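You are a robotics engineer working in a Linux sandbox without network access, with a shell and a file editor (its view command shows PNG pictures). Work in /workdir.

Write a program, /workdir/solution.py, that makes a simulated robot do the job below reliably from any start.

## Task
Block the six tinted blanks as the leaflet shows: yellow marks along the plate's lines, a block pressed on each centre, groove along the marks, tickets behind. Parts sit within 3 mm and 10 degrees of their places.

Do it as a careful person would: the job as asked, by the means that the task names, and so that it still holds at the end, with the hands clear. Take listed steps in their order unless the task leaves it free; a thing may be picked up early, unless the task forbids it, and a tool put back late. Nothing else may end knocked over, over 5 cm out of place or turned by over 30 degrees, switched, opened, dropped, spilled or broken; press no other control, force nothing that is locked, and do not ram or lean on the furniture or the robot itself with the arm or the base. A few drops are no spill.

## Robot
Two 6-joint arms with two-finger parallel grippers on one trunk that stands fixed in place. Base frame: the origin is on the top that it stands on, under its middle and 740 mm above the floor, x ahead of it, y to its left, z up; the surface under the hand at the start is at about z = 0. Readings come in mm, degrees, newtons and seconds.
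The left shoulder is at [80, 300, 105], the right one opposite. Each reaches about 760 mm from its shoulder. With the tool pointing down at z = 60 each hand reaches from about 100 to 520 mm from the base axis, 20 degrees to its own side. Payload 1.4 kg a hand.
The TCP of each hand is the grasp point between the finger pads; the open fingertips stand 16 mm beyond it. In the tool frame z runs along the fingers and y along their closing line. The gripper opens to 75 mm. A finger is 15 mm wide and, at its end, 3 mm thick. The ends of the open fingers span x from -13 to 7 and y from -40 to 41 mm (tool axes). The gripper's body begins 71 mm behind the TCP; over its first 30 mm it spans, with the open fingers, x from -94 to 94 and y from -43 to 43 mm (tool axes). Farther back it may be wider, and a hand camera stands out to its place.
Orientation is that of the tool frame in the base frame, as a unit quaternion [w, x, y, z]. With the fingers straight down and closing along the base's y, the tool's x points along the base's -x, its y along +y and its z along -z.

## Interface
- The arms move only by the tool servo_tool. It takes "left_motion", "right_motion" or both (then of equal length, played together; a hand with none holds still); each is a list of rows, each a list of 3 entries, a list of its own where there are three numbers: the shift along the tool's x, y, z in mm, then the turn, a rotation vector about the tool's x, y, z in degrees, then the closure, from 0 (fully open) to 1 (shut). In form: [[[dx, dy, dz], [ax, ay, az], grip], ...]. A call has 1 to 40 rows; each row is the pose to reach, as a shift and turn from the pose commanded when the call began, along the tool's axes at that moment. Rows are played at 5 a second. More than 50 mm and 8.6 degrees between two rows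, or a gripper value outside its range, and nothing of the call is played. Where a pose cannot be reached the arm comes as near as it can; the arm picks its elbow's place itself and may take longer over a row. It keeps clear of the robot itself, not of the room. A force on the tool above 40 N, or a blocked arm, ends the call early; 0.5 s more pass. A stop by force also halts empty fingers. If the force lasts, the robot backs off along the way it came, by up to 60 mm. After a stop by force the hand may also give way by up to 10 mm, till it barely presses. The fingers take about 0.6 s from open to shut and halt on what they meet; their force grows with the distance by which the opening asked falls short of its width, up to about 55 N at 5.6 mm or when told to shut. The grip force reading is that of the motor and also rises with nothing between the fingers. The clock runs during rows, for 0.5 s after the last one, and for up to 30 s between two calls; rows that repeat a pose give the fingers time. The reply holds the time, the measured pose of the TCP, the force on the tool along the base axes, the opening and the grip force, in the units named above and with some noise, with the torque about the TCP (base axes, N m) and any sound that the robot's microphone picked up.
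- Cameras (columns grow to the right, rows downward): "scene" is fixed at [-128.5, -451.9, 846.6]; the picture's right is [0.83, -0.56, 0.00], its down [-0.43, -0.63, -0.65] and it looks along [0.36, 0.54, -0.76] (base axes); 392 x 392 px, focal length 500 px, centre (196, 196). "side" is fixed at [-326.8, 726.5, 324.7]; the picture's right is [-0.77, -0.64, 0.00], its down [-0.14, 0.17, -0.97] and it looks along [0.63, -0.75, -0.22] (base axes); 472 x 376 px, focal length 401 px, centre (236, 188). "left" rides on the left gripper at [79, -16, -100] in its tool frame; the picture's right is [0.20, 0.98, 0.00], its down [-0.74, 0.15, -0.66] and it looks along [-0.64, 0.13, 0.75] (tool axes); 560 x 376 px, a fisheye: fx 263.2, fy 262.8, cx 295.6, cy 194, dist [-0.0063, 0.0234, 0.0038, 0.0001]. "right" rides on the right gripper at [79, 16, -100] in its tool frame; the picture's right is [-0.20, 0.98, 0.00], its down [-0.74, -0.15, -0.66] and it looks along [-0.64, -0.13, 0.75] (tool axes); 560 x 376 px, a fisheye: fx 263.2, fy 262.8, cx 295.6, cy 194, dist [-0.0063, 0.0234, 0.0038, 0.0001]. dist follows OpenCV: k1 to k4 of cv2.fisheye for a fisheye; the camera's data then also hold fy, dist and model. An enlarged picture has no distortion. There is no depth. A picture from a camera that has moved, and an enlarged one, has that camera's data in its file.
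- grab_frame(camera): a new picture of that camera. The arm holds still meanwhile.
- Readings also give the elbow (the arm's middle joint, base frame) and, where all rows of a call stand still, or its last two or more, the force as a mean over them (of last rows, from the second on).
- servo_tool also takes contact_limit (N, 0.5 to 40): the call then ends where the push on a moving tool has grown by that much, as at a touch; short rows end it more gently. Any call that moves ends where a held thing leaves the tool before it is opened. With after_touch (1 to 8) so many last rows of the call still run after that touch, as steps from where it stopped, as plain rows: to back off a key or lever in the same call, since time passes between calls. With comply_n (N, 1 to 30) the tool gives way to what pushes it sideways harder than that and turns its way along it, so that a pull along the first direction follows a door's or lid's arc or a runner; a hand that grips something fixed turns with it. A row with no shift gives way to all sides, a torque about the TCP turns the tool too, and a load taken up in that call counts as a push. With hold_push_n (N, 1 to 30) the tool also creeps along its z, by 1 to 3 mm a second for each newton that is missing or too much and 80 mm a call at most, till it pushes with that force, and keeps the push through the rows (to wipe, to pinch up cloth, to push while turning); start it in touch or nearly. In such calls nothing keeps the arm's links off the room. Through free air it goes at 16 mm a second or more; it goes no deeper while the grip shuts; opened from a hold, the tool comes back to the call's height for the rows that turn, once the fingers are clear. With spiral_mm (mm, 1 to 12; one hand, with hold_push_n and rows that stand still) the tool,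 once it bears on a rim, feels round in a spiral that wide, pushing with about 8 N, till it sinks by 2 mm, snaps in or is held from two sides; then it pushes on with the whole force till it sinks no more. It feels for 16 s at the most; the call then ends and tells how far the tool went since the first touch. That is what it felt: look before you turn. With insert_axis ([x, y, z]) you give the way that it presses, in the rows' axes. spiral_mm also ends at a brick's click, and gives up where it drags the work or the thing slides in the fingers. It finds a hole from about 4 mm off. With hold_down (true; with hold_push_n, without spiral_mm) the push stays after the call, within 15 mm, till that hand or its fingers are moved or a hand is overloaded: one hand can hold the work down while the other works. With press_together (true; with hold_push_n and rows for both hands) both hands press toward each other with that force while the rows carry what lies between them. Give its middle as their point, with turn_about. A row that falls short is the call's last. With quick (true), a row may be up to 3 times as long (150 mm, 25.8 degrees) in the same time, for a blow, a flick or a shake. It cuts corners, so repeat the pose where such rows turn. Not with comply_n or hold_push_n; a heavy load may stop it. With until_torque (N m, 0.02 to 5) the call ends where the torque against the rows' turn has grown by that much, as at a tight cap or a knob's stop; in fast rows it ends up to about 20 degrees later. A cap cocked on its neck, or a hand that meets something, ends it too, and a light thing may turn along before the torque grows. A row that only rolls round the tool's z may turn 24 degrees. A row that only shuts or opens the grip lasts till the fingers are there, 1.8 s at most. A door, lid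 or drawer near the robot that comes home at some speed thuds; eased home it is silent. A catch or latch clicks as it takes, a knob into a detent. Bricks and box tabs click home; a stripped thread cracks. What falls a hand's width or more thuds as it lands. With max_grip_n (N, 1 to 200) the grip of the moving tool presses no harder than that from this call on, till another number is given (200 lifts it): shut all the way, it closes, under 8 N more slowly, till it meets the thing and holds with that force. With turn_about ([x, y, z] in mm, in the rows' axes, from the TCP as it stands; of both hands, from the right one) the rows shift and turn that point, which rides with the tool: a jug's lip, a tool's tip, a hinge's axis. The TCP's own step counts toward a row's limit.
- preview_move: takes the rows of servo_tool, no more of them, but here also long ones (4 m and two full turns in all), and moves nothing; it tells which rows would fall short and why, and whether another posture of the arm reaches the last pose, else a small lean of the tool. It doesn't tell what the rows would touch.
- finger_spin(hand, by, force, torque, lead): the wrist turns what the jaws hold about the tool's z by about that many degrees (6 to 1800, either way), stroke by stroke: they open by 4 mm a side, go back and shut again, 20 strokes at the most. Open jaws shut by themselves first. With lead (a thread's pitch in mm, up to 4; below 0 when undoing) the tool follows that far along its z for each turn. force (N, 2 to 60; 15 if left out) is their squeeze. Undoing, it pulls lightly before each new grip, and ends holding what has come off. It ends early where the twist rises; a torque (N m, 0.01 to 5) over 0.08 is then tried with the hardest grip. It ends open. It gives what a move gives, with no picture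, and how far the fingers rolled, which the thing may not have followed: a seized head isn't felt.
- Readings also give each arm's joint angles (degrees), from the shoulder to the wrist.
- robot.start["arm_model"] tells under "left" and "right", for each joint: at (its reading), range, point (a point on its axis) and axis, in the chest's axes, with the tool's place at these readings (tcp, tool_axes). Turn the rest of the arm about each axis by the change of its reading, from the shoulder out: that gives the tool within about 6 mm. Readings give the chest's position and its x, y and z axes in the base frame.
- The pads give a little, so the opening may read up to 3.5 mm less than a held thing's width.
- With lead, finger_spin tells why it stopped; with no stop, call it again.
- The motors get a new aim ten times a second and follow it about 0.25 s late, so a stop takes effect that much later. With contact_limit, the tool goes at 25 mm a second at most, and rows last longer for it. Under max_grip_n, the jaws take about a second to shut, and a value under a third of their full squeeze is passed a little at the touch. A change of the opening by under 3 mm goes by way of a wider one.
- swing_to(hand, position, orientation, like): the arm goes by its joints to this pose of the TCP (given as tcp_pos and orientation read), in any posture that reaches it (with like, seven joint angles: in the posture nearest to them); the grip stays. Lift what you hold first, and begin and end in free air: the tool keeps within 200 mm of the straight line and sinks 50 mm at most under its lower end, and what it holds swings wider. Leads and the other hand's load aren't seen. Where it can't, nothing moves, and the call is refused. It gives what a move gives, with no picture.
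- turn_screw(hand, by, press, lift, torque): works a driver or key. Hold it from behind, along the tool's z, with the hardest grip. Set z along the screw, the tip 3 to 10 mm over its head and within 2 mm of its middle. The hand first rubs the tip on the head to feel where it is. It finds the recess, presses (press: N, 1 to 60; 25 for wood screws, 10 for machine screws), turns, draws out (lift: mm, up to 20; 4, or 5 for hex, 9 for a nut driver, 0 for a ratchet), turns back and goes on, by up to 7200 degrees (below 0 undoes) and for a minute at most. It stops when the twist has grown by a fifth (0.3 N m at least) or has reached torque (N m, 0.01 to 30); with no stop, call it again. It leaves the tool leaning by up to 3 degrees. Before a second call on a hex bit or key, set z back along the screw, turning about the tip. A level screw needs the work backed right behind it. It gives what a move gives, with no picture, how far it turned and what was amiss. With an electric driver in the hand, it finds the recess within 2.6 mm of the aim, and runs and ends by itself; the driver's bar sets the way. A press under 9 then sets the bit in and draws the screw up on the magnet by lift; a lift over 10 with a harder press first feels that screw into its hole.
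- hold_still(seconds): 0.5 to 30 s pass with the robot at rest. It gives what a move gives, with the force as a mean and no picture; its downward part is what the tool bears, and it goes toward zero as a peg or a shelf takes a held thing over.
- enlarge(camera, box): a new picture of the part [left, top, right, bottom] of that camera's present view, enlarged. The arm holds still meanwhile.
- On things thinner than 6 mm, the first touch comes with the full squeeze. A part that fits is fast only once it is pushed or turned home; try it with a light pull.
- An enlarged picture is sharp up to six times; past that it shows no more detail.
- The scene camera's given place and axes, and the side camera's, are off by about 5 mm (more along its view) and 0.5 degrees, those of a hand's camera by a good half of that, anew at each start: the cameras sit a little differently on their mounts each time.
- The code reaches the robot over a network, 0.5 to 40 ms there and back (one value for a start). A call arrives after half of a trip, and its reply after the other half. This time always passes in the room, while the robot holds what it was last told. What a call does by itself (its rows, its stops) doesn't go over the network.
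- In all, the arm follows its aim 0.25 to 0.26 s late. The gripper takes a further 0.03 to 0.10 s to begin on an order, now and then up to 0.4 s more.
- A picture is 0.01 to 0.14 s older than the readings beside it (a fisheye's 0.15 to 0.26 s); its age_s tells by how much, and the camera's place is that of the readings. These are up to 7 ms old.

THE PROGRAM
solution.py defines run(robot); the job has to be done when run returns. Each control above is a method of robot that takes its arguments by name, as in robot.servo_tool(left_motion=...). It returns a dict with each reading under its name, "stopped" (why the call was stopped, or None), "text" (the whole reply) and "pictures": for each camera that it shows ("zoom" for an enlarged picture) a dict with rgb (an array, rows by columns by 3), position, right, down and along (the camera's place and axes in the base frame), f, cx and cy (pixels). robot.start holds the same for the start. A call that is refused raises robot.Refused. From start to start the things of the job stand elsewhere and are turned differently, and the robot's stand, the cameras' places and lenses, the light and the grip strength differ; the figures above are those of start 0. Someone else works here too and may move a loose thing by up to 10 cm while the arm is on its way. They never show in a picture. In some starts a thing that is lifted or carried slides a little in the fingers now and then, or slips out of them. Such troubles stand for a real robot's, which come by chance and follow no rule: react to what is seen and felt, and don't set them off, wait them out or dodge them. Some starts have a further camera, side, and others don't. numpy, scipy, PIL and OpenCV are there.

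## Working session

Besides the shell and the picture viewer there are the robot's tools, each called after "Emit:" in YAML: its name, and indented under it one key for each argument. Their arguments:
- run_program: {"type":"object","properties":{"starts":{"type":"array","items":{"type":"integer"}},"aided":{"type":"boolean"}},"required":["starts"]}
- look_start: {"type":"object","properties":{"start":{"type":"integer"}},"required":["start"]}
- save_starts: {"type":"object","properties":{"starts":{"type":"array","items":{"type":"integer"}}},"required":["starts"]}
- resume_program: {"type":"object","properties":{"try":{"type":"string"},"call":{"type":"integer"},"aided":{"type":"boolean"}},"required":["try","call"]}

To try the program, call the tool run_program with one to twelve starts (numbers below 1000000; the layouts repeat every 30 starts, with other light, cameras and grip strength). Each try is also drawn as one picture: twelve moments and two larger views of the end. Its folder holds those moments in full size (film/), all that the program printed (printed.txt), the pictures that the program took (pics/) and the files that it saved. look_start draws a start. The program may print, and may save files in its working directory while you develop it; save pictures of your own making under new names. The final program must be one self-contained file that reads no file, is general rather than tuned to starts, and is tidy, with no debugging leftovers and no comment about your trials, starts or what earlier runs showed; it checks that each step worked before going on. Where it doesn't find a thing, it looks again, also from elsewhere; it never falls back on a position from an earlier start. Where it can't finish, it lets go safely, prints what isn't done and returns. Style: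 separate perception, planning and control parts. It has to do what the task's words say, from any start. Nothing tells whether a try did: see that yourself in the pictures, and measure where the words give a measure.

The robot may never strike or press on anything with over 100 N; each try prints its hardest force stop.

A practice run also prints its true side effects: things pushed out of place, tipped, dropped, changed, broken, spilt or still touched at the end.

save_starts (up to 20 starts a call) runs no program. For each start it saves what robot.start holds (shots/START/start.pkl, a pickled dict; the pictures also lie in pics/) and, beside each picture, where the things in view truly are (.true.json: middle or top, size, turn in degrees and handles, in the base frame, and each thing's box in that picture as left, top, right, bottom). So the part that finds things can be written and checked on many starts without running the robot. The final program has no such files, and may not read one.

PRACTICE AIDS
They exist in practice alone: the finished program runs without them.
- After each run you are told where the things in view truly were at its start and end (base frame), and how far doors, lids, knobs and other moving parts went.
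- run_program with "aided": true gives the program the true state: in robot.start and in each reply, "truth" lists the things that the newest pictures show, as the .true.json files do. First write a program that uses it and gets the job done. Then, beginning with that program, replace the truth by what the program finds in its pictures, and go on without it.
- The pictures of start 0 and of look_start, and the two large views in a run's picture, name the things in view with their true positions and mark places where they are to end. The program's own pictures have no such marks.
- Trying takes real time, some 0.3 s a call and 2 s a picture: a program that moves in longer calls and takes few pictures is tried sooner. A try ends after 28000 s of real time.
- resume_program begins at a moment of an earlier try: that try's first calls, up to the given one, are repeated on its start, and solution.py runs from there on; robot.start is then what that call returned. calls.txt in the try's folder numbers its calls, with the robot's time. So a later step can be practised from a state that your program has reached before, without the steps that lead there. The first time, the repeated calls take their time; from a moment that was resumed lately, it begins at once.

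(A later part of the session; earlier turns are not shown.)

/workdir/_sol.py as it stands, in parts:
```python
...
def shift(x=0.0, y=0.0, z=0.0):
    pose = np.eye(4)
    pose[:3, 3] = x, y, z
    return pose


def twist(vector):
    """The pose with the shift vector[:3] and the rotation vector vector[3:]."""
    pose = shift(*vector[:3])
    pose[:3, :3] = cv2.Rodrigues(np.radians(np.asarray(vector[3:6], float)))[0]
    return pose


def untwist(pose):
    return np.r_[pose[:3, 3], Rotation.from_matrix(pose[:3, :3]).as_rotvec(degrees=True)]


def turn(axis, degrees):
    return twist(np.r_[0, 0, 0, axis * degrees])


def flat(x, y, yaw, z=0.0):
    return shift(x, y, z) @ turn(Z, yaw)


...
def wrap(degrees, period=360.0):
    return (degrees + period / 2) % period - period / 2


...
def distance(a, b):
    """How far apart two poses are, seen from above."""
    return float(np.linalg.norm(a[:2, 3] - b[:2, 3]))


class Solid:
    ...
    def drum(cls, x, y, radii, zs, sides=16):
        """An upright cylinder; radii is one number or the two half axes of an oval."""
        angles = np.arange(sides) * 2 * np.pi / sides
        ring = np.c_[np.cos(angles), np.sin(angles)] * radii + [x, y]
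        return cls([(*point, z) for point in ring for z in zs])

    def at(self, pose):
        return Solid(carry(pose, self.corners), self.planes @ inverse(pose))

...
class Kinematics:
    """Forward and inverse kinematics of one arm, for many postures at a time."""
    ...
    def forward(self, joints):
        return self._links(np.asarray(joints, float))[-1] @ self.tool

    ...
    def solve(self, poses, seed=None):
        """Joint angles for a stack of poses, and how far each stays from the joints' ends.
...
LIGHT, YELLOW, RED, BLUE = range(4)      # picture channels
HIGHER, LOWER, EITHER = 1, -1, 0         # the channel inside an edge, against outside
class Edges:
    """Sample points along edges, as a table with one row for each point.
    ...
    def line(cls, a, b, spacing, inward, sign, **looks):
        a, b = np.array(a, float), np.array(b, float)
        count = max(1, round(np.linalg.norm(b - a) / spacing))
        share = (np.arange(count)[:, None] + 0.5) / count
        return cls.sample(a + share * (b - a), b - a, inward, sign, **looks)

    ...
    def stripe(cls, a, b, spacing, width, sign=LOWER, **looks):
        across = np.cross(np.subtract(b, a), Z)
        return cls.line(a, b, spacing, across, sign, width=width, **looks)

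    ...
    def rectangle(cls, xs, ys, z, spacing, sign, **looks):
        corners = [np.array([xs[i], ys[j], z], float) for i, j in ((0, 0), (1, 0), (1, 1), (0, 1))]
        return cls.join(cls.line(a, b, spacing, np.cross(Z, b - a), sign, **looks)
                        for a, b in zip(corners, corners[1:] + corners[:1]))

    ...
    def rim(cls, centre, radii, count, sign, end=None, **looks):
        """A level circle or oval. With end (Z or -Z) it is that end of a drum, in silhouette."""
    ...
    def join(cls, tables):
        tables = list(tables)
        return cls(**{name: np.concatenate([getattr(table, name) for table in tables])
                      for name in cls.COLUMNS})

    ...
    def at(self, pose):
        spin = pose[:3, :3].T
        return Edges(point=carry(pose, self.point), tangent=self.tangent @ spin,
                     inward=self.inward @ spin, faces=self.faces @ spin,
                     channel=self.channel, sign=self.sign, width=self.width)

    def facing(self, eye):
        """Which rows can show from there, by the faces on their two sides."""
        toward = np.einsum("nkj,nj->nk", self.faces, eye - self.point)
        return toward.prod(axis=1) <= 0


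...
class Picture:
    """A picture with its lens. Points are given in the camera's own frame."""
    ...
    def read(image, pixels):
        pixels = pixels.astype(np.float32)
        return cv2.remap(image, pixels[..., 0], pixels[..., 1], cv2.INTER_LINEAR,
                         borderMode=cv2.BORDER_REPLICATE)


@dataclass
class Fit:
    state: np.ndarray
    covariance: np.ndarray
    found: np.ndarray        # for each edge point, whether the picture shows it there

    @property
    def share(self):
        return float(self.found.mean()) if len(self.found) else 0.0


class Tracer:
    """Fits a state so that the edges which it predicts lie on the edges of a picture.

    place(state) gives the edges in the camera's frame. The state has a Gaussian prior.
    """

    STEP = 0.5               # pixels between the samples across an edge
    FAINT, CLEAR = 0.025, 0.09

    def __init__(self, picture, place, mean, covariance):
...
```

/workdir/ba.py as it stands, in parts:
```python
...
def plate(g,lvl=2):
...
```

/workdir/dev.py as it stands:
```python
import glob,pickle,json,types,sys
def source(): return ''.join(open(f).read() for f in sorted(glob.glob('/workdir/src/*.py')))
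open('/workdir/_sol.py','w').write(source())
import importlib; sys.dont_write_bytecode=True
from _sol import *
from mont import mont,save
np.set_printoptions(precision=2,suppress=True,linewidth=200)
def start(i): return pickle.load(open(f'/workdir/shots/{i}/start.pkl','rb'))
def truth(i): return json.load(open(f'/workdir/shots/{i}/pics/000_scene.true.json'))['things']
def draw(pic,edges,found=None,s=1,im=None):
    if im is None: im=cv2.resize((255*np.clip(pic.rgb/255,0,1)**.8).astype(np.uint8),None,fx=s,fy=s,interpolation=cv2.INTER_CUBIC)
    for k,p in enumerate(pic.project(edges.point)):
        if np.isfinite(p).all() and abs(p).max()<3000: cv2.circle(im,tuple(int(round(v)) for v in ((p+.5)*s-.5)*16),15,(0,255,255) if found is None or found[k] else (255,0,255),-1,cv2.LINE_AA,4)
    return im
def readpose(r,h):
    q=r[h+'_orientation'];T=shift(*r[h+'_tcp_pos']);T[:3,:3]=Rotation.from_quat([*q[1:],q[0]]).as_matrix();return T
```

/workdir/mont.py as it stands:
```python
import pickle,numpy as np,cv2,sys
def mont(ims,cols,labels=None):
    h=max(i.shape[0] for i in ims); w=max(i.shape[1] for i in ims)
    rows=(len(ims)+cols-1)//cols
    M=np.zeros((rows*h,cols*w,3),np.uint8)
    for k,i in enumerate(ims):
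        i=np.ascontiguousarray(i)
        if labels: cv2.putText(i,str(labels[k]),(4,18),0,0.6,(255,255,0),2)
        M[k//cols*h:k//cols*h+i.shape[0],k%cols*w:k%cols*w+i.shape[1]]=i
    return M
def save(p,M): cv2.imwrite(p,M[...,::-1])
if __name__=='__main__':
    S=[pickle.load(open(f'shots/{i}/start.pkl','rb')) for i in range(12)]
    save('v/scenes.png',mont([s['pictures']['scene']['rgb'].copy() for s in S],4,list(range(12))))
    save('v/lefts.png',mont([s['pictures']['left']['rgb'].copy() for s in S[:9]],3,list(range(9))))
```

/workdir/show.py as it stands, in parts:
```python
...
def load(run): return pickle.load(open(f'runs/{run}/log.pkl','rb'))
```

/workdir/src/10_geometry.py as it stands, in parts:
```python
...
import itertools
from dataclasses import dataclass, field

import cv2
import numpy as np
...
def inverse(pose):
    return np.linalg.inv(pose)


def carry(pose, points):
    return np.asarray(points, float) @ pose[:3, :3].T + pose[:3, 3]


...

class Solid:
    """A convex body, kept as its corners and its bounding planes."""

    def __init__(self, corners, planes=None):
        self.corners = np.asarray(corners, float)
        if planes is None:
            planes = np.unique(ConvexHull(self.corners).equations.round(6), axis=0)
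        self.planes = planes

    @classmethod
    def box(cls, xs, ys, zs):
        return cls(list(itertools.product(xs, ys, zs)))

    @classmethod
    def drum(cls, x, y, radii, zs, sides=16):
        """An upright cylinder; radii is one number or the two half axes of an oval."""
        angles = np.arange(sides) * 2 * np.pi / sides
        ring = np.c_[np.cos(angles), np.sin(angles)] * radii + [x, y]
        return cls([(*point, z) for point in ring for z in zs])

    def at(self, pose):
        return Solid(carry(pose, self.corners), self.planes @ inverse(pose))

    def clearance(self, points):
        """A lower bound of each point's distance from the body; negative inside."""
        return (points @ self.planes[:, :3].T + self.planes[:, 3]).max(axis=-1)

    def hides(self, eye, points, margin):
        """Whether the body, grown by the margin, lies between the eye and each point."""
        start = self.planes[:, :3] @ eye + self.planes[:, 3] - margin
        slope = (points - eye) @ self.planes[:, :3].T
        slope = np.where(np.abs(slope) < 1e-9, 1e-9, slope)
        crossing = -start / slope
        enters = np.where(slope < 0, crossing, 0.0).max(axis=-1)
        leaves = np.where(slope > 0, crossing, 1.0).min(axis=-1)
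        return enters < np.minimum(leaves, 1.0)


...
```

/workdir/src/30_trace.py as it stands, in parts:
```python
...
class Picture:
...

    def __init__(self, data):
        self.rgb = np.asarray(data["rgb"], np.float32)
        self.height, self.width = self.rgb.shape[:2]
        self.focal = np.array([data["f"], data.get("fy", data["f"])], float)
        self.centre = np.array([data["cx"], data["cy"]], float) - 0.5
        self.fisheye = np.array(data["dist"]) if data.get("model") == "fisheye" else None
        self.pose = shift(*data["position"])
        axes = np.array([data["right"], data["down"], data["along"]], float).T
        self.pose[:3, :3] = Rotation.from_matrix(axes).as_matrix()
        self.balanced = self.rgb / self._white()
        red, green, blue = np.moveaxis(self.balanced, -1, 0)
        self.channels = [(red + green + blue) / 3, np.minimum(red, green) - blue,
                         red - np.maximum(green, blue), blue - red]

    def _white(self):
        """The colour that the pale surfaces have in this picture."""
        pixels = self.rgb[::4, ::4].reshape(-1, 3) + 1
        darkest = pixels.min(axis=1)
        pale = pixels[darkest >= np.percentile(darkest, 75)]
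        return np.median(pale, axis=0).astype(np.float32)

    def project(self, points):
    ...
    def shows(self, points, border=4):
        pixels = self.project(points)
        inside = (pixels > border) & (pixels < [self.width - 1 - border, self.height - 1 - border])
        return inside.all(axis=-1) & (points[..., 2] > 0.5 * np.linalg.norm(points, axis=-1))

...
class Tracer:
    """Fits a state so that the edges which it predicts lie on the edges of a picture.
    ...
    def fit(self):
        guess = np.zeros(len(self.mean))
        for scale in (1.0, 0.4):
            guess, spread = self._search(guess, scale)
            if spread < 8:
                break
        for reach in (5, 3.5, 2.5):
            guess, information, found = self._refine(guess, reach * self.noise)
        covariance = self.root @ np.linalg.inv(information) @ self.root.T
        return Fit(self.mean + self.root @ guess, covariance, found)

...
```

View /workdir/v/a.png

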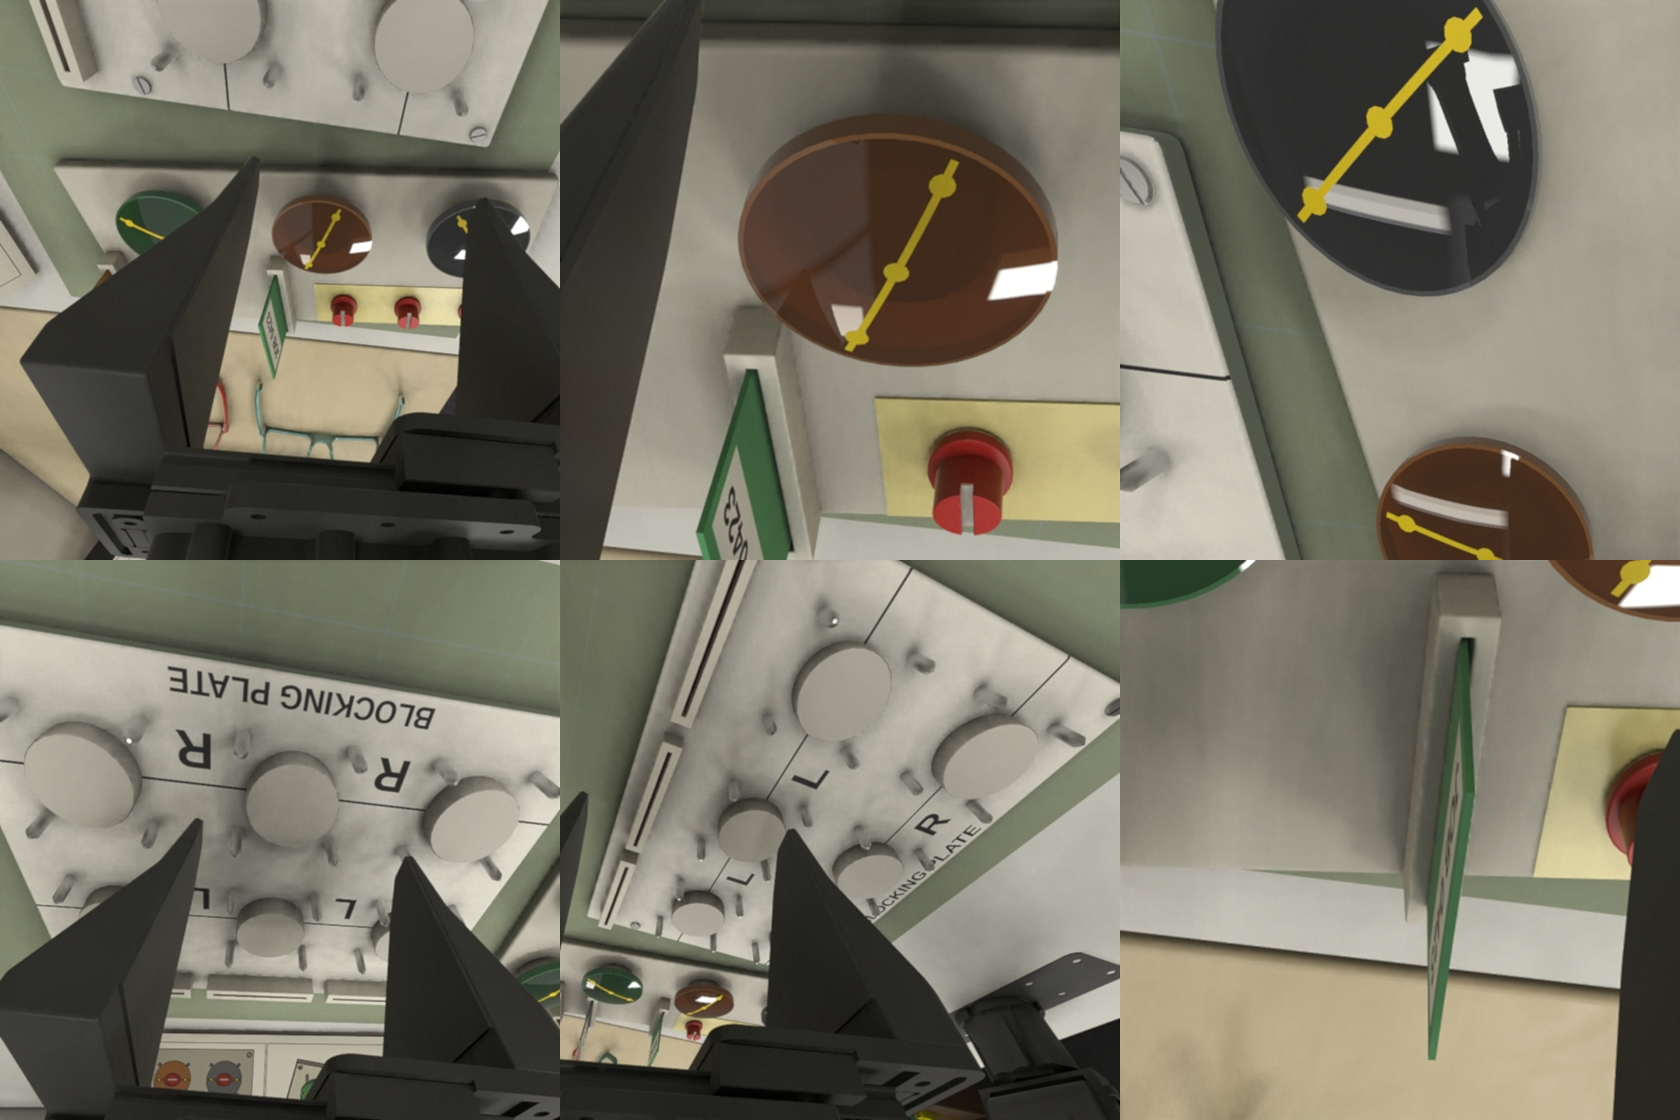

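```bash
cd /workdir && python3 - <<'E'
import re
s=open('src/10_geometry.py').read()
s=s.replace('''    def clearance(self, points):
        """A lower bound''','''    @cached_property
    def wire(self):
        """Points along the body's edges."""
        touching = np.abs(self.corners @ self.planes[:, :3].T + self.planes[:, 3]) < 1e-2
        pairs = np.argwhere(np.triu(touching.astype(int) @ touching.T >= 2, 1))
        return np.concatenate([np.linspace(a, b, 2 + int(np.linalg.norm(b - a) / 5))
                               for a, b in self.corners[pairs]])

    def clearance(self, points):
        """A lower bound''').replace("from dataclasses import dataclass, field\n","from dataclasses import dataclass, field\nfrom functools import cached_property, lru_cache\n")
s=s.replace('''    def hides(self, eye''','''    def gap(self, other):
        return min(self.clearance(other.wire).min(), other.clearance(self.wire).min())

    def hides(self, eye''')
s=s.replace('''class Solid:
    """A convex body, kept as its corners and its bounding planes."""

    def __init__(self, corners, planes=None):
        self.corners = np.asarray(corners, float)
        if planes is None:
            planes = np.unique(ConvexHull(self.corners).equations.round(6), axis=0)
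        self.planes = planes

    @classmethod
    def box(cls, xs, ys, zs):
        return cls(list(itertools.product(xs, ys, zs)))
''','''@dataclass
class Solid:
    """A convex body, kept as its bounding planes and as points along its edges."""

    planes: np.ndarray
    wire: np.ndarray

    @classmethod
    def hull(cls, corners):
        corners = np.array(corners, float)
        planes = np.unique(ConvexHull(corners).equations.round(4), axis=0)
        touching = (np.abs(corners @ planes[:, :3].T + planes[:, 3]) < 0.05).astype(int)
        pairs = corners[np.argwhere(np.triu(touching @ touching.T >= 2, 1))]
        wire = [np.linspace(a, b, 2 + int(np.linalg.norm(b - a) / 6)) for a, b in pairs]
        return cls(planes, np.unique(np.concatenate(wire), axis=0))

    @classmethod
    def box(cls, xs, ys, zs):
        return cls.hull(list(itertools.product(xs, ys, zs)))
''')
s=s.replace("return cls([(*point, z) for point in ring for z in zs])","return cls.hull([(*point, z) for point in ring for z in zs])")
s=s.replace("return Solid(carry(pose, self.corners), self.planes @ inverse(pose))","return Solid(self.planes @ inverse(pose), carry(pose, self.wire))")
s=re.sub(r'    @cached_property\n    def wire.*?\]\)\n\n    def clearance','    def clearance',s,flags=re.S)
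s=s.replace("from functools import cached_property, lru_cache","from functools import lru_cache")
open('src/10_geometry.py','w').write(s)
E
sed -n '/^class Solid/,/^class Kin/p' src/10_geometry.py | head -50
python3 - <<'E'
from dev import *
P=pickle.load(open('plates.pkl','rb'))
for i in range(30):
    T=[t for t in truth(i) if t['name']=='tinted blank'];c=np.array([t['centre'][:2] for t in T])-P[i][:2]
    print(i,np.round(P[i][:2]),c[c[:,1]>0].mean(0).round(),c[c[:,1]<0].mean(0).round(),len(T),end=' | ')
print();print({t['name'] for i in range(30) for t in truth(i)})
E
grep -h -i -m3 "board" runs/008_start2/*.txt | cut -c1-300; ls runs/008_start2
```

```text
class Solid:
    """A convex body, kept as its bounding planes and as points along its edges."""

    planes: np.ndarray
    wire: np.ndarray

    @classmethod
    def hull(cls, corners):
        corners = np.array(corners, float)
        planes = np.unique(ConvexHull(corners).equations.round(4), axis=0)
        touching = (np.abs(corners @ planes[:, :3].T + planes[:, 3]) < 0.05).astype(int)
        pairs = corners[np.argwhere(np.triu(touching @ touching.T >= 2, 1))]
        wire = [np.linspace(a, b, 2 + int(np.linalg.norm(b - a) / 6)) for a, b in pairs]
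        return cls(planes, np.unique(np.concatenate(wire), axis=0))

    @classmethod
    def box(cls, xs, ys, zs):
        return cls.hull(list(itertools.product(xs, ys, zs)))

    @classmethod
    def drum(cls, x, y, radii, zs, sides=16):
        """An upright cylinder; radii is one number or the two half axes of an oval."""
        angles = np.arange(sides) * 2 * np.pi / sides
        ring = np.c_[np.cos(angles), np.sin(angles)] * radii + [x, y]
        return cls.hull([(*point, z) for point in ring for z in zs])

    def at(self, pose):
        return Solid(self.planes @ inverse(pose), carry(pose, self.wire))

    def clearance(self, points):
        """A lower bound of each point's distance from the body; negative inside."""
        return (points @ self.planes[:, :3].T + self.planes[:, 3]).max(axis=-1)

    def gap(self, other):
        return min(self.clearance(other.wire).min(), other.clearance(self.wire).min())

    def hides(self, eye, points, margin):
        """Whether the body, grown by the margin, lies between the eye and each point."""
        start = self.planes[:, :3] @ eye + self.planes[:, 3] - margin
        slope = (points - eye) @ self.planes[:, :3].T
        slope = np.where(np.abs(slope) < 1e-9, 1e-9, slope)
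        crossing = -start / slope
        enters = np.where(slope < 0, crossing, 0.0).max(axis=-1)
        leaves = np.where(slope > 0, crossing, 1.0).min(axis=-1)
        return enters < np.minimum(leaves, 1.0)


class Kinematics:
0 [350.  92.] [  9. 172.] [ -84. -211.] 6 | 1 [305.  42.] [ 11. 172.] [  29. -206.] 6 | 2 [358. 190.] [-14. 181.] [ -84. -221.] 6 | 3 [362.  75.] [-26. 210.] [   8. -187.] 6 | 4 [345.  82.] [ -5. 187.] [  30. -210.] 6 | 5 [298.  32.] [ 16. 198.] [ -44. -173.] 6 | 6 [348. 392.] [-58. 194.] [  -4. -222.] 6 | 7 [355. 105.] [-42. 176.] [  11. -219.] 6 | 8 [348.  85.] [ -6. 199.] [   2. -209.] 6 | 9 [370. 195.] [-77. 187.] [-106. -226.] 6 | 10 [292. 342.] [-48. 180.] [  16. -196.] 6 | 11 [350. 175.] [-37. 198.] [ -43. -172.] 6 | 12 [355.  28.] [ 11. 194.] [ -62. -168.] 6 | 13 [310. 190.] [ 14. 188.] [-127. -208.] 6 | 14 [238. 405.] [-36. 158.] [  24. -221.] 6 | 15 [382. 515.] [nan nan] [ -36. -438.] 6 | 16 [350. 192.] [ 10. 171.] [  -5. -208.] 6 | 17 [342. 380.] [-102.  190.] [ -52. -184.] 6 | 18 [308.  88.] [  3. 190.] [  14. -178.] 6 | 19 [348.  80.] [-21. 202.] [  26. -211.] 6 | 20 [315. 100.] [ 13. 168.] [ -32. -219.] 6 | 21 [308. 122.] [ -4. 214.] [ -10. -190.] 6 | 22 [368.  85.] [ 10. 190.] [ -96. -202.] 6 | 23 [315. 135.] [-18. 187.] [ -89. -188.] 6 | 24 [345.  35.] [  8. 189.] [ -18. -194.] 6 | 25 [288.  42.] [  0. 184.] [ -16. -212.] 6 | 26 [355.  92.] [-11. 170.] [  -7. -205.] 6 | 27 [352.  90.] [ 16. 198.] [   2. -220.] 6 | 28 [375.  15.] [-16. 217.] [-126. -152.] 6 | 29 [348.  88.] [ -2. 174.] [  14. -204.] 6 | 
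{'teal right temple', 'blank board', 'tinted blank', 'edging block', 'left frame hinge', 'job ticket', 'nose piece', 'leaflet', 'right safety lens', 'right frame hinge'}
calls.txt
film
film.png
log.pkl
pics
printed.txt
solution.py<stdin>:5: RuntimeWarning: Mean of empty slice.
numpy/_core/_methods.py:136: RuntimeWarning: invalid value encountered in divide
  ret = um.true_divide(
```

```bash
cd /workdir && python3 - <<'E'
from dev import *
P=pickle.load(open('plates.pkl','rb'))
for i in range(30):
    for f in glob.glob(f'shots/{i}/pics/*.true.json'):
        for t in json.load(open(f))['things']:
            if t['name'] in('leaflet','blank board'): print(i,np.round(P[i][:2]),f[-16:-10],t)
E
python3 -c "
from dev import *
print(json.load(open('shots/2/pics/000_scene.true.json')).keys())
for i in (0,1,5,6,13): S=start(i);print({k:(np.round(p['position']).tolist(),round(p['f'])) for k,p in S['pictures'].items()},S['chest position'])"
```

```text
12 [355.  28.] 0_side {'name': 'blank board', 'centre': [373.0, 256.0, 11.0], 'size': [132.0, 270.0, 21.0], 'yaw': -85.0, 'tilt': 0, 'foot_top_z': [0.0, 21.0], 'box': [125, 257, 267, 319]}
12 [355.  28.] _scene {'name': 'blank board', 'centre': [373.0, 256.0, 11.0], 'size': [132.0, 270.0, 21.0], 'yaw': -85.0, 'tilt': 0, 'foot_top_z': [0.0, 21.0], 'box': [40, 235, 158, 313]}
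12 [355.  28.] _right {'name': 'blank board', 'centre': [373.0, 256.0, 11.0], 'size': [132.0, 270.0, 21.0], 'yaw': -85.0, 'tilt': 0, 'foot_top_z': [0.0, 21.0]}
12 [355.  28.] 0_left {'name': 'blank board', 'centre': [373.0, 256.0, 11.0], 'size': [132.0, 270.0, 21.0], 'yaw': -85.0, 'tilt': 0, 'foot_top_z': [0.0, 21.0], 'box': [116, -102, 393, 206]}
14 [238. 405.] 0_side {'name': 'leaflet', 'centre': [540.0, 346.0, 133.0], 'size': [420.0, 193.0, 265.0], 'yaw': -90.0, 'tilt': 0, 'foot_top_z': [0.0, 265.0], 'box': [0, 95, 186, 263]}
14 [238. 405.] _scene {'name': 'leaflet', 'centre': [540.0, 346.0, 133.0], 'size': [420.0, 193.0, 265.0], 'yaw': -90.0, 'tilt': 0, 'foot_top_z': [0.0, 265.0], 'box': [16, 48, 180, 216]}
14 [238. 405.] _right {'name': 'leaflet', 'centre': [540.0, 346.0, 133.0], 'size': [420.0, 193.0, 265.0], 'yaw': -90.0, 'tilt': 0, 'foot_top_z': [0.0, 265.0], 'box': [567, 116, 605, 234]}
14 [238. 405.] 0_left {'name': 'leaflet', 'centre': [540.0, 346.0, 133.0], 'size': [420.0, 193.0, 265.0], 'yaw': -90.0, 'tilt': 0, 'foot_top_z': [0.0, 265.0], 'box': [8, 152, 558, 464]}
22 [368.  85.] 0_side {'name': 'blank board', 'centre': [386.0, 309.0, 11.0], 'size': [132.0, 270.0, 21.0], 'yaw': -88.0, 'tilt': 0, 'foot_top_z': [0.0, 21.0], 'box': [112, 227, 211, 268]}
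22 [368.  85.] _scene {'name': 'blank board', 'centre': [386.0, 309.0, 11.0], 'size': [132.0, 270.0, 21.0], 'yaw': -88.0, 'tilt': 0, 'foot_top_z': [0.0, 21.0], 'box': [51, 219, 170, 315]}
22 [368.  85.] _right {'name': 'blank board', 'centre': [386.0, 309.0, 11.0], 'size': [132.0, 270.0, 21.0], 'yaw': -88.0, 'tilt': 0, 'foot_top_z': [0.0, 21.0]}
22 [368.  85.] 0_left {'name': 'blank board', 'centre': [386.0, 309.0, 11.0], 'size': [132.0, 270.0, 21.0], 'yaw': -88.0, 'tilt': 0, 'foot_top_z': [0.0, 21.0], 'box': [224, -72, 456, 227]}
24 [345.  35.] 0_side {'name': 'blank board', 'centre': [366.0, 256.0, 11.0], 'size': [132.0, 270.0, 21.0], 'yaw': -96.0, 'tilt': 0, 'foot_top_z': [0.0, 21.0], 'box': [68, 231, 163, 298]}
24 [345.  35.] _scene {'name': 'blank board', 'centre': [366.0, 256.0, 11.0], 'size': [132.0, 270.0, 21.0], 'yaw': -96.0, 'tilt': 0, 'foot_top_z': [0.0, 21.0], 'box': [115, 269, 258, 353]}
24 [345.  35.] _right {'name': 'blank board', 'centre': [366.0, 256.0, 11.0], 'size': [132.0, 270.0, 21.0], 'yaw': -96.0, 'tilt': 0, 'foot_top_z': [0.0, 21.0], 'box': [598, 136, 604, 149]}
24 [345.  35.] 0_left {'name': 'blank board', 'centre': [366.0, 256.0, 11.0], 'size': [132.0, 270.0, 21.0], 'yaw': -96.0, 'tilt': 0, 'foot_top_z': [0.0, 21.0], 'box': [169, -110, 468, 209]}
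28 [375.  15.] 0_side {'name': 'blank board', 'centre': [370.0, 266.0, 11.0], 'size': [132.0, 270.0, 21.0], 'yaw': -91.0, 'tilt': 0, 'foot_top_z': [0.0, 21.0], 'box': [47, 237, 116, 300]}
28 [375.  15.] _scene {'name': 'blank board', 'centre': [370.0, 266.0, 11.0], 'size': [132.0, 270.0, 21.0], 'yaw': -91.0, 'tilt': 0, 'foot_top_z': [0.0, 21.0], 'box': [67, 220, 179, 313]}
28 [375.  15.] _right {'name': 'blank board', 'centre': [370.0, 266.0, 11.0], 'size': [132.0, 270.0, 21.0], 'yaw': -91.0, 'tilt': 0, 'foot_top_z': [0.0, 21.0], 'box': [599, 139, 604, 149]}
28 [375.  15.] 0_left {'name': 'blank board', 'centre': [370.0, 266.0, 11.0], 'size': [132.0, 270.0, 21.0], 'yaw': -91.0, 'tilt': 0, 'foot_top_z': [0.0, 21.0], 'box': [154, -99, 415, 203]}
dict_keys(['time_s', 'things'])
{'scene': ([-128.0, -452.0, 847.0], 500), 'right': ([322.0, -280.0, 223.0], 263), 'left': ([320.0, 279.0, 217.0], 263), 'side': ([-327.0, 726.0, 325.0], 401)} [0.1, -0.0, 104.8]
{'scene': ([-69.0, 575.0, 712.0], 398), 'right': ([322.0, -279.0, 223.0], 263), 'left': ([320.0, 280.0, 217.0], 263), 'side': ([-594.0, 823.0, 376.0], 516)} [0.1, 0.1, 105.1]
{'scene': ([-255.0, 983.0, 801.0], 511), 'right': ([322.0, -280.0, 223.0], 263), 'left': ([320.0, 280.0, 216.0], 263), 'side': ([-150.0, 1585.0, 465.0], 516)} [0.0, 0.1, 104.9]
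{'scene': ([242.0, 813.0, 960.0], 434), 'right': ([322.0, -278.0, 223.0], 263), 'left': ([320.0, 279.0, 217.0], 263), 'side': ([-313.0, 1764.0, 706.0], 516)} [-0.0, 0.1, 105.0]
{'scene': ([-193.0, -564.0, 1227.0], 538), 'right': ([322.0, -279.0, 223.0], 263), 'left': ([112.0, 612.0, 212.0], 263), 'side': ([575.0, 1002.0, 445.0], 516)} [0.0, -0.1, 104.9]
```

```bash
cd /workdir && cat > src/22_models.py <<'E'


@dataclass
class Model:
    edges: Edges
    solids: list
    slab: list = field(default_factory=list)      # what it stands on itself; this hides nothing


SLAB_TOP, SEAT_TOP, HOLDER_TOP = 8.0, 20.0, 21.0
COLUMNS = {"grey": 80.0, "brown": 0.0, "green": -80.0}     # the plate's y for each tint
ROWS = {"red": -40.0, "blue": 40.0}                        # the plate's x for each block colour
SLOT_X = 100.0
PLATE_OUTLINE = (-85.0, 114.7), (-124.5, 124.5)
BOARD_OUTLINE = (-124.7, 144.4), (-31.5, 100.0)
LINER = (-120.0, 10.0), (56.3, 99.0)
BOARD_SEATS, BOARD_HOLDERS, HOLDER_Y = (-85.0, 0.0, 85.0), (31.3, 101.5, 136.5), 65.0
SEAT_RADIUS, PIN_OFFSET = 18.6, 21.3
BLANK_RADIUS, BLANK_RIM, BLANK_TOP = 27.5, 5.5, 8.0
FLANGE, FLANGE_TOP, HUB_RADIUS, BLOCK_TOP = (12.5, 9.5), 3.0, 7.25, 14.2
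TICKET_HALF, TICKET_HEIGHT, TICKET_THICKNESS = 30.0, 50.0, 1.2
FINGER_END = 15.0
DOWN = np.diag([-1.0, 1.0, -1.0, 1.0])                     # fingers down, closing along y


def mirrored(model):
    flip = np.diag([1.0, -1.0, 1.0, 1.0])
    return Model(model.edges.at(flip), [solid.at(flip) for solid in model.solids],
                 [solid.at(flip) for solid in model.slab])


def plate_model():
    """The plate about the middle of its six seats, x away from the robot."""
    edges = [Edges.rectangle(*PLATE_OUTLINE, SLAB_TOP, 5, HIGHER)]
    solids = []
    for x, y in itertools.product(ROWS.values(), COLUMNS.values()):
        edges.append(Edges.rim((x, y, SEAT_TOP), SEAT_RADIUS, 16, EITHER))
        solids.append(Solid.drum(x, y, SEAT_RADIUS, (SLAB_TOP, SEAT_TOP)))
        for dx, dy in itertools.product((-PIN_OFFSET, PIN_OFFSET), repeat=2):
            solids.append(Solid.drum(x + dx, y + dy, 2.5, (SLAB_TOP, 26), sides=4))
    for x in ROWS.values():
        edges.append(Edges.stripe((x, -122, SLAB_TOP), (x, 122, SLAB_TOP), 3, 0.8))
    letters = [((22, 43.8), (33, 43.8)), ((19.7, 34), (19.7, 41)),
               ((-60, 44.66), (-50, 44.66)), ((-48, 38), (-48, 42))]
    for (a, b), y in itertools.product(letters, (0, -80)):
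        edges.append(Edges.stripe((*a, SLAB_TOP), (*b, SLAB_TOP), 2, 2.5).at(shift(y=y)))
    for y in COLUMNS.values():
        edges.append(Edges.stripe((SLOT_X, y - 29, HOLDER_TOP), (SLOT_X, y + 29, HOLDER_TOP), 4, 2.3))
        solids.append(Solid.box((SLOT_X - 5, SLOT_X + 5), (y - 35, y + 35), (SLAB_TOP, HOLDER_TOP)))
    leaflet = Solid.hull([(x, y, z) for x, z in ((190, 0), (340, 265), (400, 0), (400, 265))
                          for y in (-350, 350)])
    return Model(Edges.join(edges), solids, [Solid.box(*PLATE_OUTLINE, (0, SLAB_TOP)), leaflet])


def board_model(holders):
    """The left board about its middle seat, y away from the plate."""
    edges = [Edges.rectangle(*BOARD_OUTLINE, SLAB_TOP, 5, EITHER),
             Edges.rectangle(*LINER, SLAB_TOP, 4, HIGHER, channel=YELLOW)]
    edges += [Edges.rim((x, 0, SEAT_TOP), SEAT_RADIUS, 16, EITHER) for x in BOARD_SEATS]
    solids = [Solid.drum(x, 0, SEAT_RADIUS, (SLAB_TOP, SEAT_TOP)) for x in BOARD_SEATS]
    solids += [Solid.box((x - 5, x + 5), (HOLDER_Y - 35, HOLDER_Y + 35), (SLAB_TOP, HOLDER_TOP))
               for x in holders]
    return Model(Edges.join(edges), solids, [Solid.box(*BOARD_OUTLINE, (0, SLAB_TOP))])


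def blank_model():
    """A blank about the middle of its underside, x along the yellow marks."""
    def dome(x):
        return x, 0, BLANK_TOP - (BLANK_TOP - BLANK_RIM) * (x / BLANK_RADIUS) ** 2

    edges = [Edges.rim((0, 0, 0), BLANK_RADIUS, 60, LOWER, end=-Z),
             Edges.rim((0, 0, BLANK_RIM), BLANK_RADIUS, 60, LOWER, end=Z)]
    edges += [Edges.stripe(dome(3 * s), dome(18 * s), 1.5, 1.5, HIGHER, channel=YELLOW) for s in (-1, 1)]
    return Model(Edges.join(edges), [Solid.drum(0, 0, BLANK_RADIUS, (0, BLANK_RIM + 0.5))])


def block_model(channel):
    """A block about the middle of its pad, x along the groove."""
    edges = [Edges.rim((0, 0, 0.7), FLANGE, 40, HIGHER, end=-Z, channel=channel),
             Edges.rim((0, 0, FLANGE_TOP), FLANGE, 40, HIGHER, end=Z, channel=channel),
             Edges.rim((0, 0, BLOCK_TOP), HUB_RADIUS, 30, HIGHER, end=Z, channel=channel),
             Edges.stripe((-6.5, 0, BLOCK_TOP), (6.5, 0, BLOCK_TOP), 0.8, 2.8, channel=channel)]
    solids = [Solid.drum(0, 0, FLANGE, (0, FLANGE_TOP)),
              Solid.drum(0, 0, HUB_RADIUS, (FLANGE_TOP, BLOCK_TOP))]
    return Model(Edges.join(edges), solids)


def ticket_model():
    """A ticket about the middle of its lower edge, x along that edge."""
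    half = np.array([TICKET_HALF, TICKET_THICKNESS / 2, TICKET_HEIGHT / 2])
    edges = []
    for run, one, other in ((X, Y, Z), (Y, Z, X), (Z, X, Y)):
        for a, b in itertools.product((one, -one), (other, -other)):
            middle = (a + b + Z) * half
            edges.append(Edges.line(middle - run * half, middle + run * half, 2.0,
                                    -(a + b) * half, EITHER, faces=(a, b)))
    return Model(Edges.join(edges), [Solid.box(*zip((Z - 1) * half, (Z + 1) * half))])


@lru_cache(maxsize=None)
def hand_solids(opening):
    """The fingers at this opening, the gripper's body and the camera, in the tool frame."""
    levels = [(FINGER_END, -5, 3), (-12, -29, 7.5), (-71, -94, 31)]      # z, back's x, thickness
    solids = [Solid.hull([corner for z, back, thick in levels[k:k + 2]
                          for corner in ((7, side * opening / 2, z), (back, side * opening / 2, z),
                                         (7, side * (opening / 2 + thick), z),
                                         (back, side * (opening / 2 + 3), z))])
              for k in (0, 1) for side in (1, -1)]
    return solids + [Solid.box((-45, 45), (-94, 94), (-101, -71)),
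                     Solid.box((-94, 94), (-43, 43), (-101, -71))]


def finger_edges(opening, side):
    """The outline of the open fingers as their camera sees it; side is 1 for the left hand."""
    edges = []
    for s in (1, -1):
        def outline(a, b, share, inward):
            a, b = (np.array([x, s * (opening / 2 + y), z]) for x, y, z in (a, b))
            edges.append(Edges.line(a + share[0] * (b - a), a + share[1] * (b - a), 2, inward, LOWER))

        outline((7.1, 2.35, 16), (7.1, 7.48, -12.35), (0.12, 0.9), -s * Y)
        outline((7.1, 7.48, -12.35), (7.1, 22.47, -48), (0.08, 0.8), -s * Y)
        outline((-2.18, -0.55, 16), (-37.77, 1.34, -22), (0.1, 0.9), X + s * Y)
    return Edges.join(edges)


FIXTURES = {"plate": plate_model(), "left board": board_model(BOARD_HOLDERS),
            "right board": mirrored(board_model(()))}
BLANK, TICKET = blank_model(), ticket_model()
BLOCKS = {"red": block_model(RED), "blue": block_model(BLUE)}
E
cat > t2.py <<'E'
from dev import *
import time
S=start(2);k=Kinematics(S,'left');L=pickle.load(open('runs/006_start2/log.pkl','rb'))
for l in L[::10]:
    q=np.array(l['read']['left_joint angles'])[k.JOINTS];T=readpose(l['read'],'left');t=time.time();j,m=k.solve(T)
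    print(untwist(inverse(T)@k.forward(q)),j[0]-q,m,time.time()-t,untwist(inverse(T)@Picture(l['pic']).pose))
print([len(s.wire) for s in hand_solids(60)],[len(s.wire) for s in FIXTURES['plate'].slab],len(BLANK.solids[0].wire),len(TICKET.solids[0].wire))
E
python3 t2.py
```

```text
[-0.42  0.23  0.12  0.03 -0.06 -0.03] [ 0.06 -0.   -0.01  0.08  0.01  0.03] [14.32] 0.003418445587158203 [ 79.14 -15.92 -99.65 -34.34 -27.95  74.62]
[-0.76  0.03 -0.15 -0.06 -0.    0.06] [ 0.11 -0.01  0.05 -0.09  0.01  0.17] [12.29] 0.0040378570556640625 [ 78.12 -15.94 -99.96 -34.4  -27.93  74.73]
[-0.08 -0.14 -0.06  0.09 -0.06  0.16] [-0.02  0.03 -0.01  0.07 -0.05  0.14] [15.75] 0.004402637481689453 [  78.51  -15.76 -100.01  -34.3   -28.01   74.63]
[ 0.04  0.53  0.22 -0.05  0.05  0.01] [ 0.05 -0.06  0.02  0.02 -0.06  0.06] [15.88] 0.0036635398864746094 [ 79.23 -16.24 -99.46 -34.48 -28.01  74.65]
[49, 49, 118, 118, 212, 208] [308, 750] 80 80
```

```bash
cd /workdir && python3 - <<'E'
s=open('src/30_trace.py').read()
s=s.replace("def __init__(self, data):\n        self.rgb","def __init__(self, data, white=None):\n        self.rgb")
s=s.replace("self.balanced = self.rgb / self._white()","self.white = self._white() if white is None else white\n        self.balanced = self.rgb / self.white")
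open('src/30_trace.py','w').write(s)
s=open('src/22_models.py').read()
s=s.replace("return Model(Edges.join(edges), solids, [Solid.box(*PLATE_OUTLINE, (0, SLAB_TOP)), leaflet])","return Model(Edges.join(edges), solids + [leaflet], [Solid.box(*PLATE_OUTLINE, (0, SLAB_TOP))])")
open('src/22_models.py','w').write(s)
E
cat > src/32_scene.py <<'E'


@dataclass(eq=False)
class Part:
    """A blank, block or ticket. Its pose is kept relative to the fixture or hand that has it."""

    kind: str
    colour: str
    model: Model
    support: str
    local: np.ndarray

    def __str__(self):
        return f"{self.colour} {self.kind}"


class Scene:
    """What is known of the bench: the fixtures, the parts, and how far the joints read off.

    The fixtures' (x, y, yaw) and both arms' joint offsets form one Gaussian estimate.
    """

    SLOTS = {"plate": slice(0, 3), "left board": slice(3, 6), "right board": slice(6, 9),
             "left": slice(9, 15), "right": slice(15, 21)}

    def __init__(self):
        self.state = np.zeros(21)
        self.covariance = np.diag([1.0] * 9 + [2.0 ** 2] * 12)
        self.fixtures, self.parts, self.arms = [], [], {}

    def add_fixture(self, name, place, spread):
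        slot = self.SLOTS[name]
        self.state[slot] = place
        self.covariance[slot, :] = self.covariance[:, slot] = 0
        self.loosen(name, spread)
        if name not in self.fixtures:
            self.fixtures.append(name)

    def loosen(self, name, spread):
        slot = self.SLOTS[name]
        self.covariance[slot, slot] += np.diag(np.square(spread))

    def offsets(self, side):
        return self.state[self.SLOTS[side]]

    def frame(self, name, state=None):
        """The true pose of a fixture or of a hand."""
        values = (self.state if state is None else state)[self.SLOTS[name]]
        if name in self.arms:
            return self.arms[name].kinematics.forward(self.arms[name].joints + values)
        return flat(*values)

    def pose(self, part):
        return self.frame(part.support) @ part.local

    def put(self, part, pose, support=None):
        """Notes a part's pose; without a support it goes with the nearest fixture."""
        part.support = support or min(self.fixtures, key=lambda name: distance(self.frame(name), pose))
        part.local = inverse(self.frame(part.support)) @ pose

    def solids(self):
        """Every solid that can hide something, with its owner."""
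        owners = [(name, FIXTURES[name].solids, self.frame(name)) for name in self.fixtures]
        owners += [(part, part.model.solids, self.pose(part)) for part in self.parts]
        owners += [(side, hand_solids(round(arm.opening)), self.frame(side))
                   for side, arm in self.arms.items()]
        return [(owner, solid.at(pose)) for owner, solids, pose in owners for solid in solids]

    def obstacles(self, but):
        """What a hand must keep clear of, but for the parts named."""
        slabs = [solid.at(self.frame(name)) for name in self.fixtures for solid in FIXTURES[name].slab]
        return slabs + [solid for owner, solid in self.solids() if owner not in (*but, *self.arms)]


class View:
    """A picture with its camera's true pose, and the solids that may stand in its way."""

    def __init__(self, picture, pose, solids):
        self.picture, self.pose, self.solids = picture, pose, solids
        self.eye, self.to_camera = pose[:3, 3], inverse(pose)

    def pixels(self, points):
        return self.picture.project(carry(self.to_camera, points))

    def sees(self, points, owner=None, margin=1.0, only=None):
        """Which points show; with only, just the solids of those owners count."""
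        seen = self.picture.shows(carry(self.to_camera, points))
        for other, solid in self.solids:
            if only is None or other in only:
                grown = -0.4 if other is owner else margin
                seen[seen] = ~solid.hides(self.eye, points[seen], grown)
        return seen

    def visible(self, model, pose, owner, margin=1.0):
        """The model's edges that would show with the thing at that pose."""
        edges = model.edges.at(pose)
        others = View(self.picture, self.pose, [pair for pair in self.solids if pair[0] != owner])
        seen = edges.facing(self.eye) & others.sees(edges.point, margin=margin)
        for solid in model.solids:
            seen[seen] = ~solid.at(pose).hides(self.eye, edges.point[seen], -0.4)
        return model.edges[seen]

    def trace(self, part, pose, spread):
        """Fits a part near a pose. Gives the new pose and the fit, or None where too little shows."""
        state, covariance = np.zeros(6), np.diag(np.square(spread))
        for again in (False, True):
            edges = self.visible(part.model, pose @ twist(state), part)
            if len(edges) < 12:
                return None
            tracer = Tracer(self.picture, lambda s: edges.at(self.to_camera @ pose @ twist(s)),
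                            np.zeros(6), covariance)
            fit = tracer.polish(state) if again else tracer.fit()
            state = fit.state
        return pose @ twist(state), fit

    def colour(self, points):
        return np.median(self.picture.read(self.picture.balanced, self.pixels(points)[None])[0], axis=0)

    def from_above(self, grid, z):
        """The picture laid onto a grid of (x, y) at a height, and where that grid shows."""
        points = np.dstack([grid, np.full(grid.shape[:2], z)])
        coarse = points[::3, ::3]
        seen = self.sees(coarse.reshape(-1, 3), margin=3, only=("left", "right"))
        seen = seen.reshape(coarse.shape[:2]).repeat(3, 0).repeat(3, 1)[:len(grid), :grid.shape[1]]
        return self.picture.read(self.picture.balanced, self.pixels(points)), seen
E
python3 - <<'E'
s=open('/workdir/src/30_trace.py').read()
s=s.replace('''        for reach in (5, 3.5, 2.5):
            guess, information''','''        return self.polish(self.mean + self.root @ guess)

    def polish(self, state):
        guess = np.linalg.solve(self.root, state - self.mean)
        for reach in (5, 3.5, 2.5):
            guess, information''')
open('/workdir/src/30_trace.py','w').write(s)
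E
cat > src/34_spot.py <<'E'


def grid_about(centre, half, pitch):
    xs, ys = (middle + np.arange(-round(h / pitch), round(h / pitch) + 1) * pitch
              for middle, h in zip(centre, np.broadcast_to(half, 2)))
    return np.dstack(np.meshgrid(xs, ys, indexing="ij"))


def high_pass(image, seen, sigma):
    weight = seen.astype(np.float32)
    local = cv2.GaussianBlur(image * weight, (0, 0), sigma)
    return weight * (image - local / (cv2.GaussianBlur(weight, (0, 0), sigma) + 1e-3))


def shade(rgb):
    return np.log(rgb.mean(axis=-1) + 0.05)


def hue(rgb, high, low):
    """By how much the colour channels named high exceed those named low."""
    levels = np.log(rgb + 0.05)
    return levels[..., high].min(axis=-1) - levels[..., low].max(axis=-1)


def tint_of(rgb):
    redness = hue(rgb, [0], [1])
    return "brown" if redness > 0.18 else "green" if redness < -0.18 else "grey"


def inside(x, y, xs, ys):
    return (x > xs[0]) & (x < xs[1]) & (y > ys[0]) & (y < ys[1])


def plate_sketch(x, y):
    """The plate from above, as layers of (height, what to measure, its usual range, drawing)."""
    slab = inside(x, y, *PLATE_OUTLINE) * 1.0
    ink = 0.4 * inside(x, y, (-81, -73), (-48, 48))
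    ink += (np.abs(np.abs(x) - 40) < 0.5) * (np.abs(wrap(y, 80)) > 20) * slab
    for row in (y, y + 80):
        ink += inside(x, row, (19, 33), (42.5, 45)) | inside(x, row, (18.5, 21), (33, 45))
        ink += 0.7 * inside(x, row, (-61, -47), (33, 46))
    return [(SLAB_TOP, shade, 0.15, slab - ink), (SLAB_TOP, lambda c: hue(c, [1], [0]), 0.05, -slab)]


def board_sketch(x, y):
    blanks = sum(np.hypot(x - seat, y) < BLANK_RADIUS for seat in BOARD_SEATS)
    return [(SEAT_TOP + BLANK_RIM, shade, 0.6, -1.0 * blanks),
            (SLAB_TOP, lambda c: hue(c, [0, 1], [2]), 0.15, inside(x, y, *LINER) * 1.0)]


SKETCHES = {"plate": plate_sketch, "left board": board_sketch,
            "right board": lambda x, y: board_sketch(x, -y)}


def spot_fixture(view, name, centre, half):
    """Where within half of the centre a fixture's sketch matches best: (match, (x, y, yaw))."""
    pitch, size, sigma = 2.5, 140, 5
    grid, fine = grid_about(centre, np.add(half, size), pitch), grid_about((0, 0), size, pitch / 3)
    layers = []
    for z, measure, usual, _ in SKETCHES[name](fine[..., 0], fine[..., 1]):
        rgb, seen = view.from_above(grid, z)
        layers.append(np.clip(high_pass(measure(rgb), seen, sigma), -usual, usual))
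    border, results = round(size / pitch), []
    for yaw in range(-24, 25, 3):
        local = fine @ turn(Z, yaw)[:2, :2]
        match = 0
        for layer, (*_, drawing) in zip(layers, SKETCHES[name](local[..., 0], local[..., 1])):
            drawing = cv2.resize(drawing.astype(np.float32), (2 * border + 1,) * 2,
                                 interpolation=cv2.INTER_AREA)
            drawing -= cv2.GaussianBlur(drawing, (0, 0), sigma)
            match = match + cv2.matchTemplate(layer, drawing, cv2.TM_CCOEFF_NORMED) / len(layers)
        row, column = np.unravel_index(match.argmax(), match.shape)
        results.append((float(match.max()), (*grid[row + border, column + border], yaw)))
    return max(results)


def spot_discs(view, centre, half, z, measure, radius):
    """The middles (x, y) of the patches of about that radius in which the measure is high."""
    pitch = radius / 8
    grid = grid_about(centre, half + 2 * radius, pitch)
    rgb, seen = view.from_above(grid, z)
    level, seen = np.clip(measure(rgb), 0, 1), seen.astype(np.float32)
    away = np.linalg.norm(grid_about((0, 0), 2 * radius, pitch), axis=-1) / radius

    def mean(mask):
        kernel = mask.astype(np.float32) / mask.sum()
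        return cv2.filter2D(level * seen, -1, kernel) / np.maximum(cv2.filter2D(seen, -1, kernel), 0.6)

    contrast = mean(away < 0.95) - mean((away > 1.2) & (away < 1.7))
    peaks = (contrast > 0.35) & (contrast == ndimage.maximum_filter(contrast, 15))
    return [point for point in grid[peaks] if np.abs(point - centre).max() < half]
E
cat > t3.py <<'E'
from dev import *
import time
P=pickle.load(open('plates.pkl','rb'))
for i in range(30):
    S=start(i);p=Picture(S['pictures']['scene']);v=View(p,p.pose,[]);t=time.time()
    m,pl=spot_fixture(v,'plate',(330,200),(160,330));o=[round(m,2),np.round(np.subtract(pl,P[i]))]
    c=np.array([t['centre'][:2] for t in truth(i) if t['name']=='tinted blank'])
    for n,s in(('left board',1),('right board',-1)):
        m2,b=spot_fixture(v,n,(pl[0]-40,pl[1]+200*s),(130,90));o+=[round(m2,2),np.round(np.subtract(b[:2],c[(c[:,1]-pl[1])*s>0].mean(0)))]
    print(i,*o)
E
python3 t3.py 2>&1 | tail -32
```

```text
numpy/_core/_methods.py:136: RuntimeWarning: invalid value encountered in divide
  ret = um.true_divide(
0 0.64 [0. 0. 0.] 0.34 [-6.  6.] 0.28 [-4.  6.]
1 0.28 [-85. 428.   0.] 0.0 [nan nan] 0.13 [-15. 200.]
2 0.48 [-2.  0.  0.] 0.32 [2. 4.] 0.36 [1. 3.]
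3 0.24 [  50. -192.    0.] 0.11 [66. 86.] 0.1 [nan nan]
4 0.46 [0. 0. 0.] 0.36 [-10.  -2.] 0.41 [-12.  -2.]
5 0.39 [0. 2. 0.] 0.33 [-6. -1.] 0.36 [-9.  3.]
6 0.52 [0. 0. 0.] 0.34 [-6.  8.] 0.32 [-6. 12.]
7 0.44 [ 0. -2.  0.] 0.34 [ 2. 14.] 0.37 [-6. 26.]
8 0.42 [-2.  0.  0.] 0.35 [-8. -2.] 0.4 [-12.   6.]
9 0.44 [0. 0. 0.] 0.4 [14.  8.] 0.39 [14.  4.]
10 0.59 [0. 0. 0.] 0.44 [-10.   8.] 0.32 [-10.  13.]
11 0.59 [0. 0. 0.] 0.36 [-10. -18.] 0.33 [-4. -8.]
12 0.32 [0. 0. 0.] 0.3 [ 4. -8.] 0.37 [-0. -6.]
13 0.57 [ 0. -2.  0.] 0.44 [4. 2.] 0.32 [ 4. -2.]
14 0.59 [0. 0. 0.] 0.38 [-17.  20.] 0.29 [-18.  26.]
15 0.29 [-92.   0.   0.] 0.01 [nan nan] 0.19 [-32. 193.]
16 0.63 [0. 0. 0.] 0.37 [-5.  4.] 0.33 [0. 8.]
17 0.59 [0. 0. 0.] 0.41 [-8. -2.] 0.35 [-12.  -6.]
18 0.62 [0. 0. 0.] 0.39 [ 2. -2.] 0.33 [2. 1.]
19 0.27 [0. 0. 0.] 0.39 [-6. -2.] 0.35 [-6. -6.]
20 0.58 [-2.  0.  0.] 0.35 [ 7. 14.] 0.32 [ 7. 12.]
21 0.34 [-2.  0.  0.] 0.37 [  1. -10.] 0.37 [ -0. -10.]
22 0.41 [0. 0. 0.] 0.35 [13.  0.] 0.39 [12.  2.]
23 0.63 [0. 0. 0.] 0.34 [10. -7.] 0.35 [12. -2.]
24 0.25 [ 65. 432.   0.] 0.02 [nan nan] 0.13 [ 80. 325.]
25 0.42 [-2.  0.  0.] 0.31 [-16.   6.] 0.4 [-20.  14.]
26 0.3 [-70.   0.   0.] 0.34 [4. 7.] 0.42 [ 5. 12.]
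27 0.34 [0. 0. 0.] 0.37 [-4.  5.] 0.41 [-2.  8.]
28 0.31 [0. 0. 0.] 0.36 [ 18. -17.] 0.41 [ 18. -18.]
29 0.43 [0. 0. 0.] 0.35 [-5.  1.] 0.41 [-11.   4.]
```

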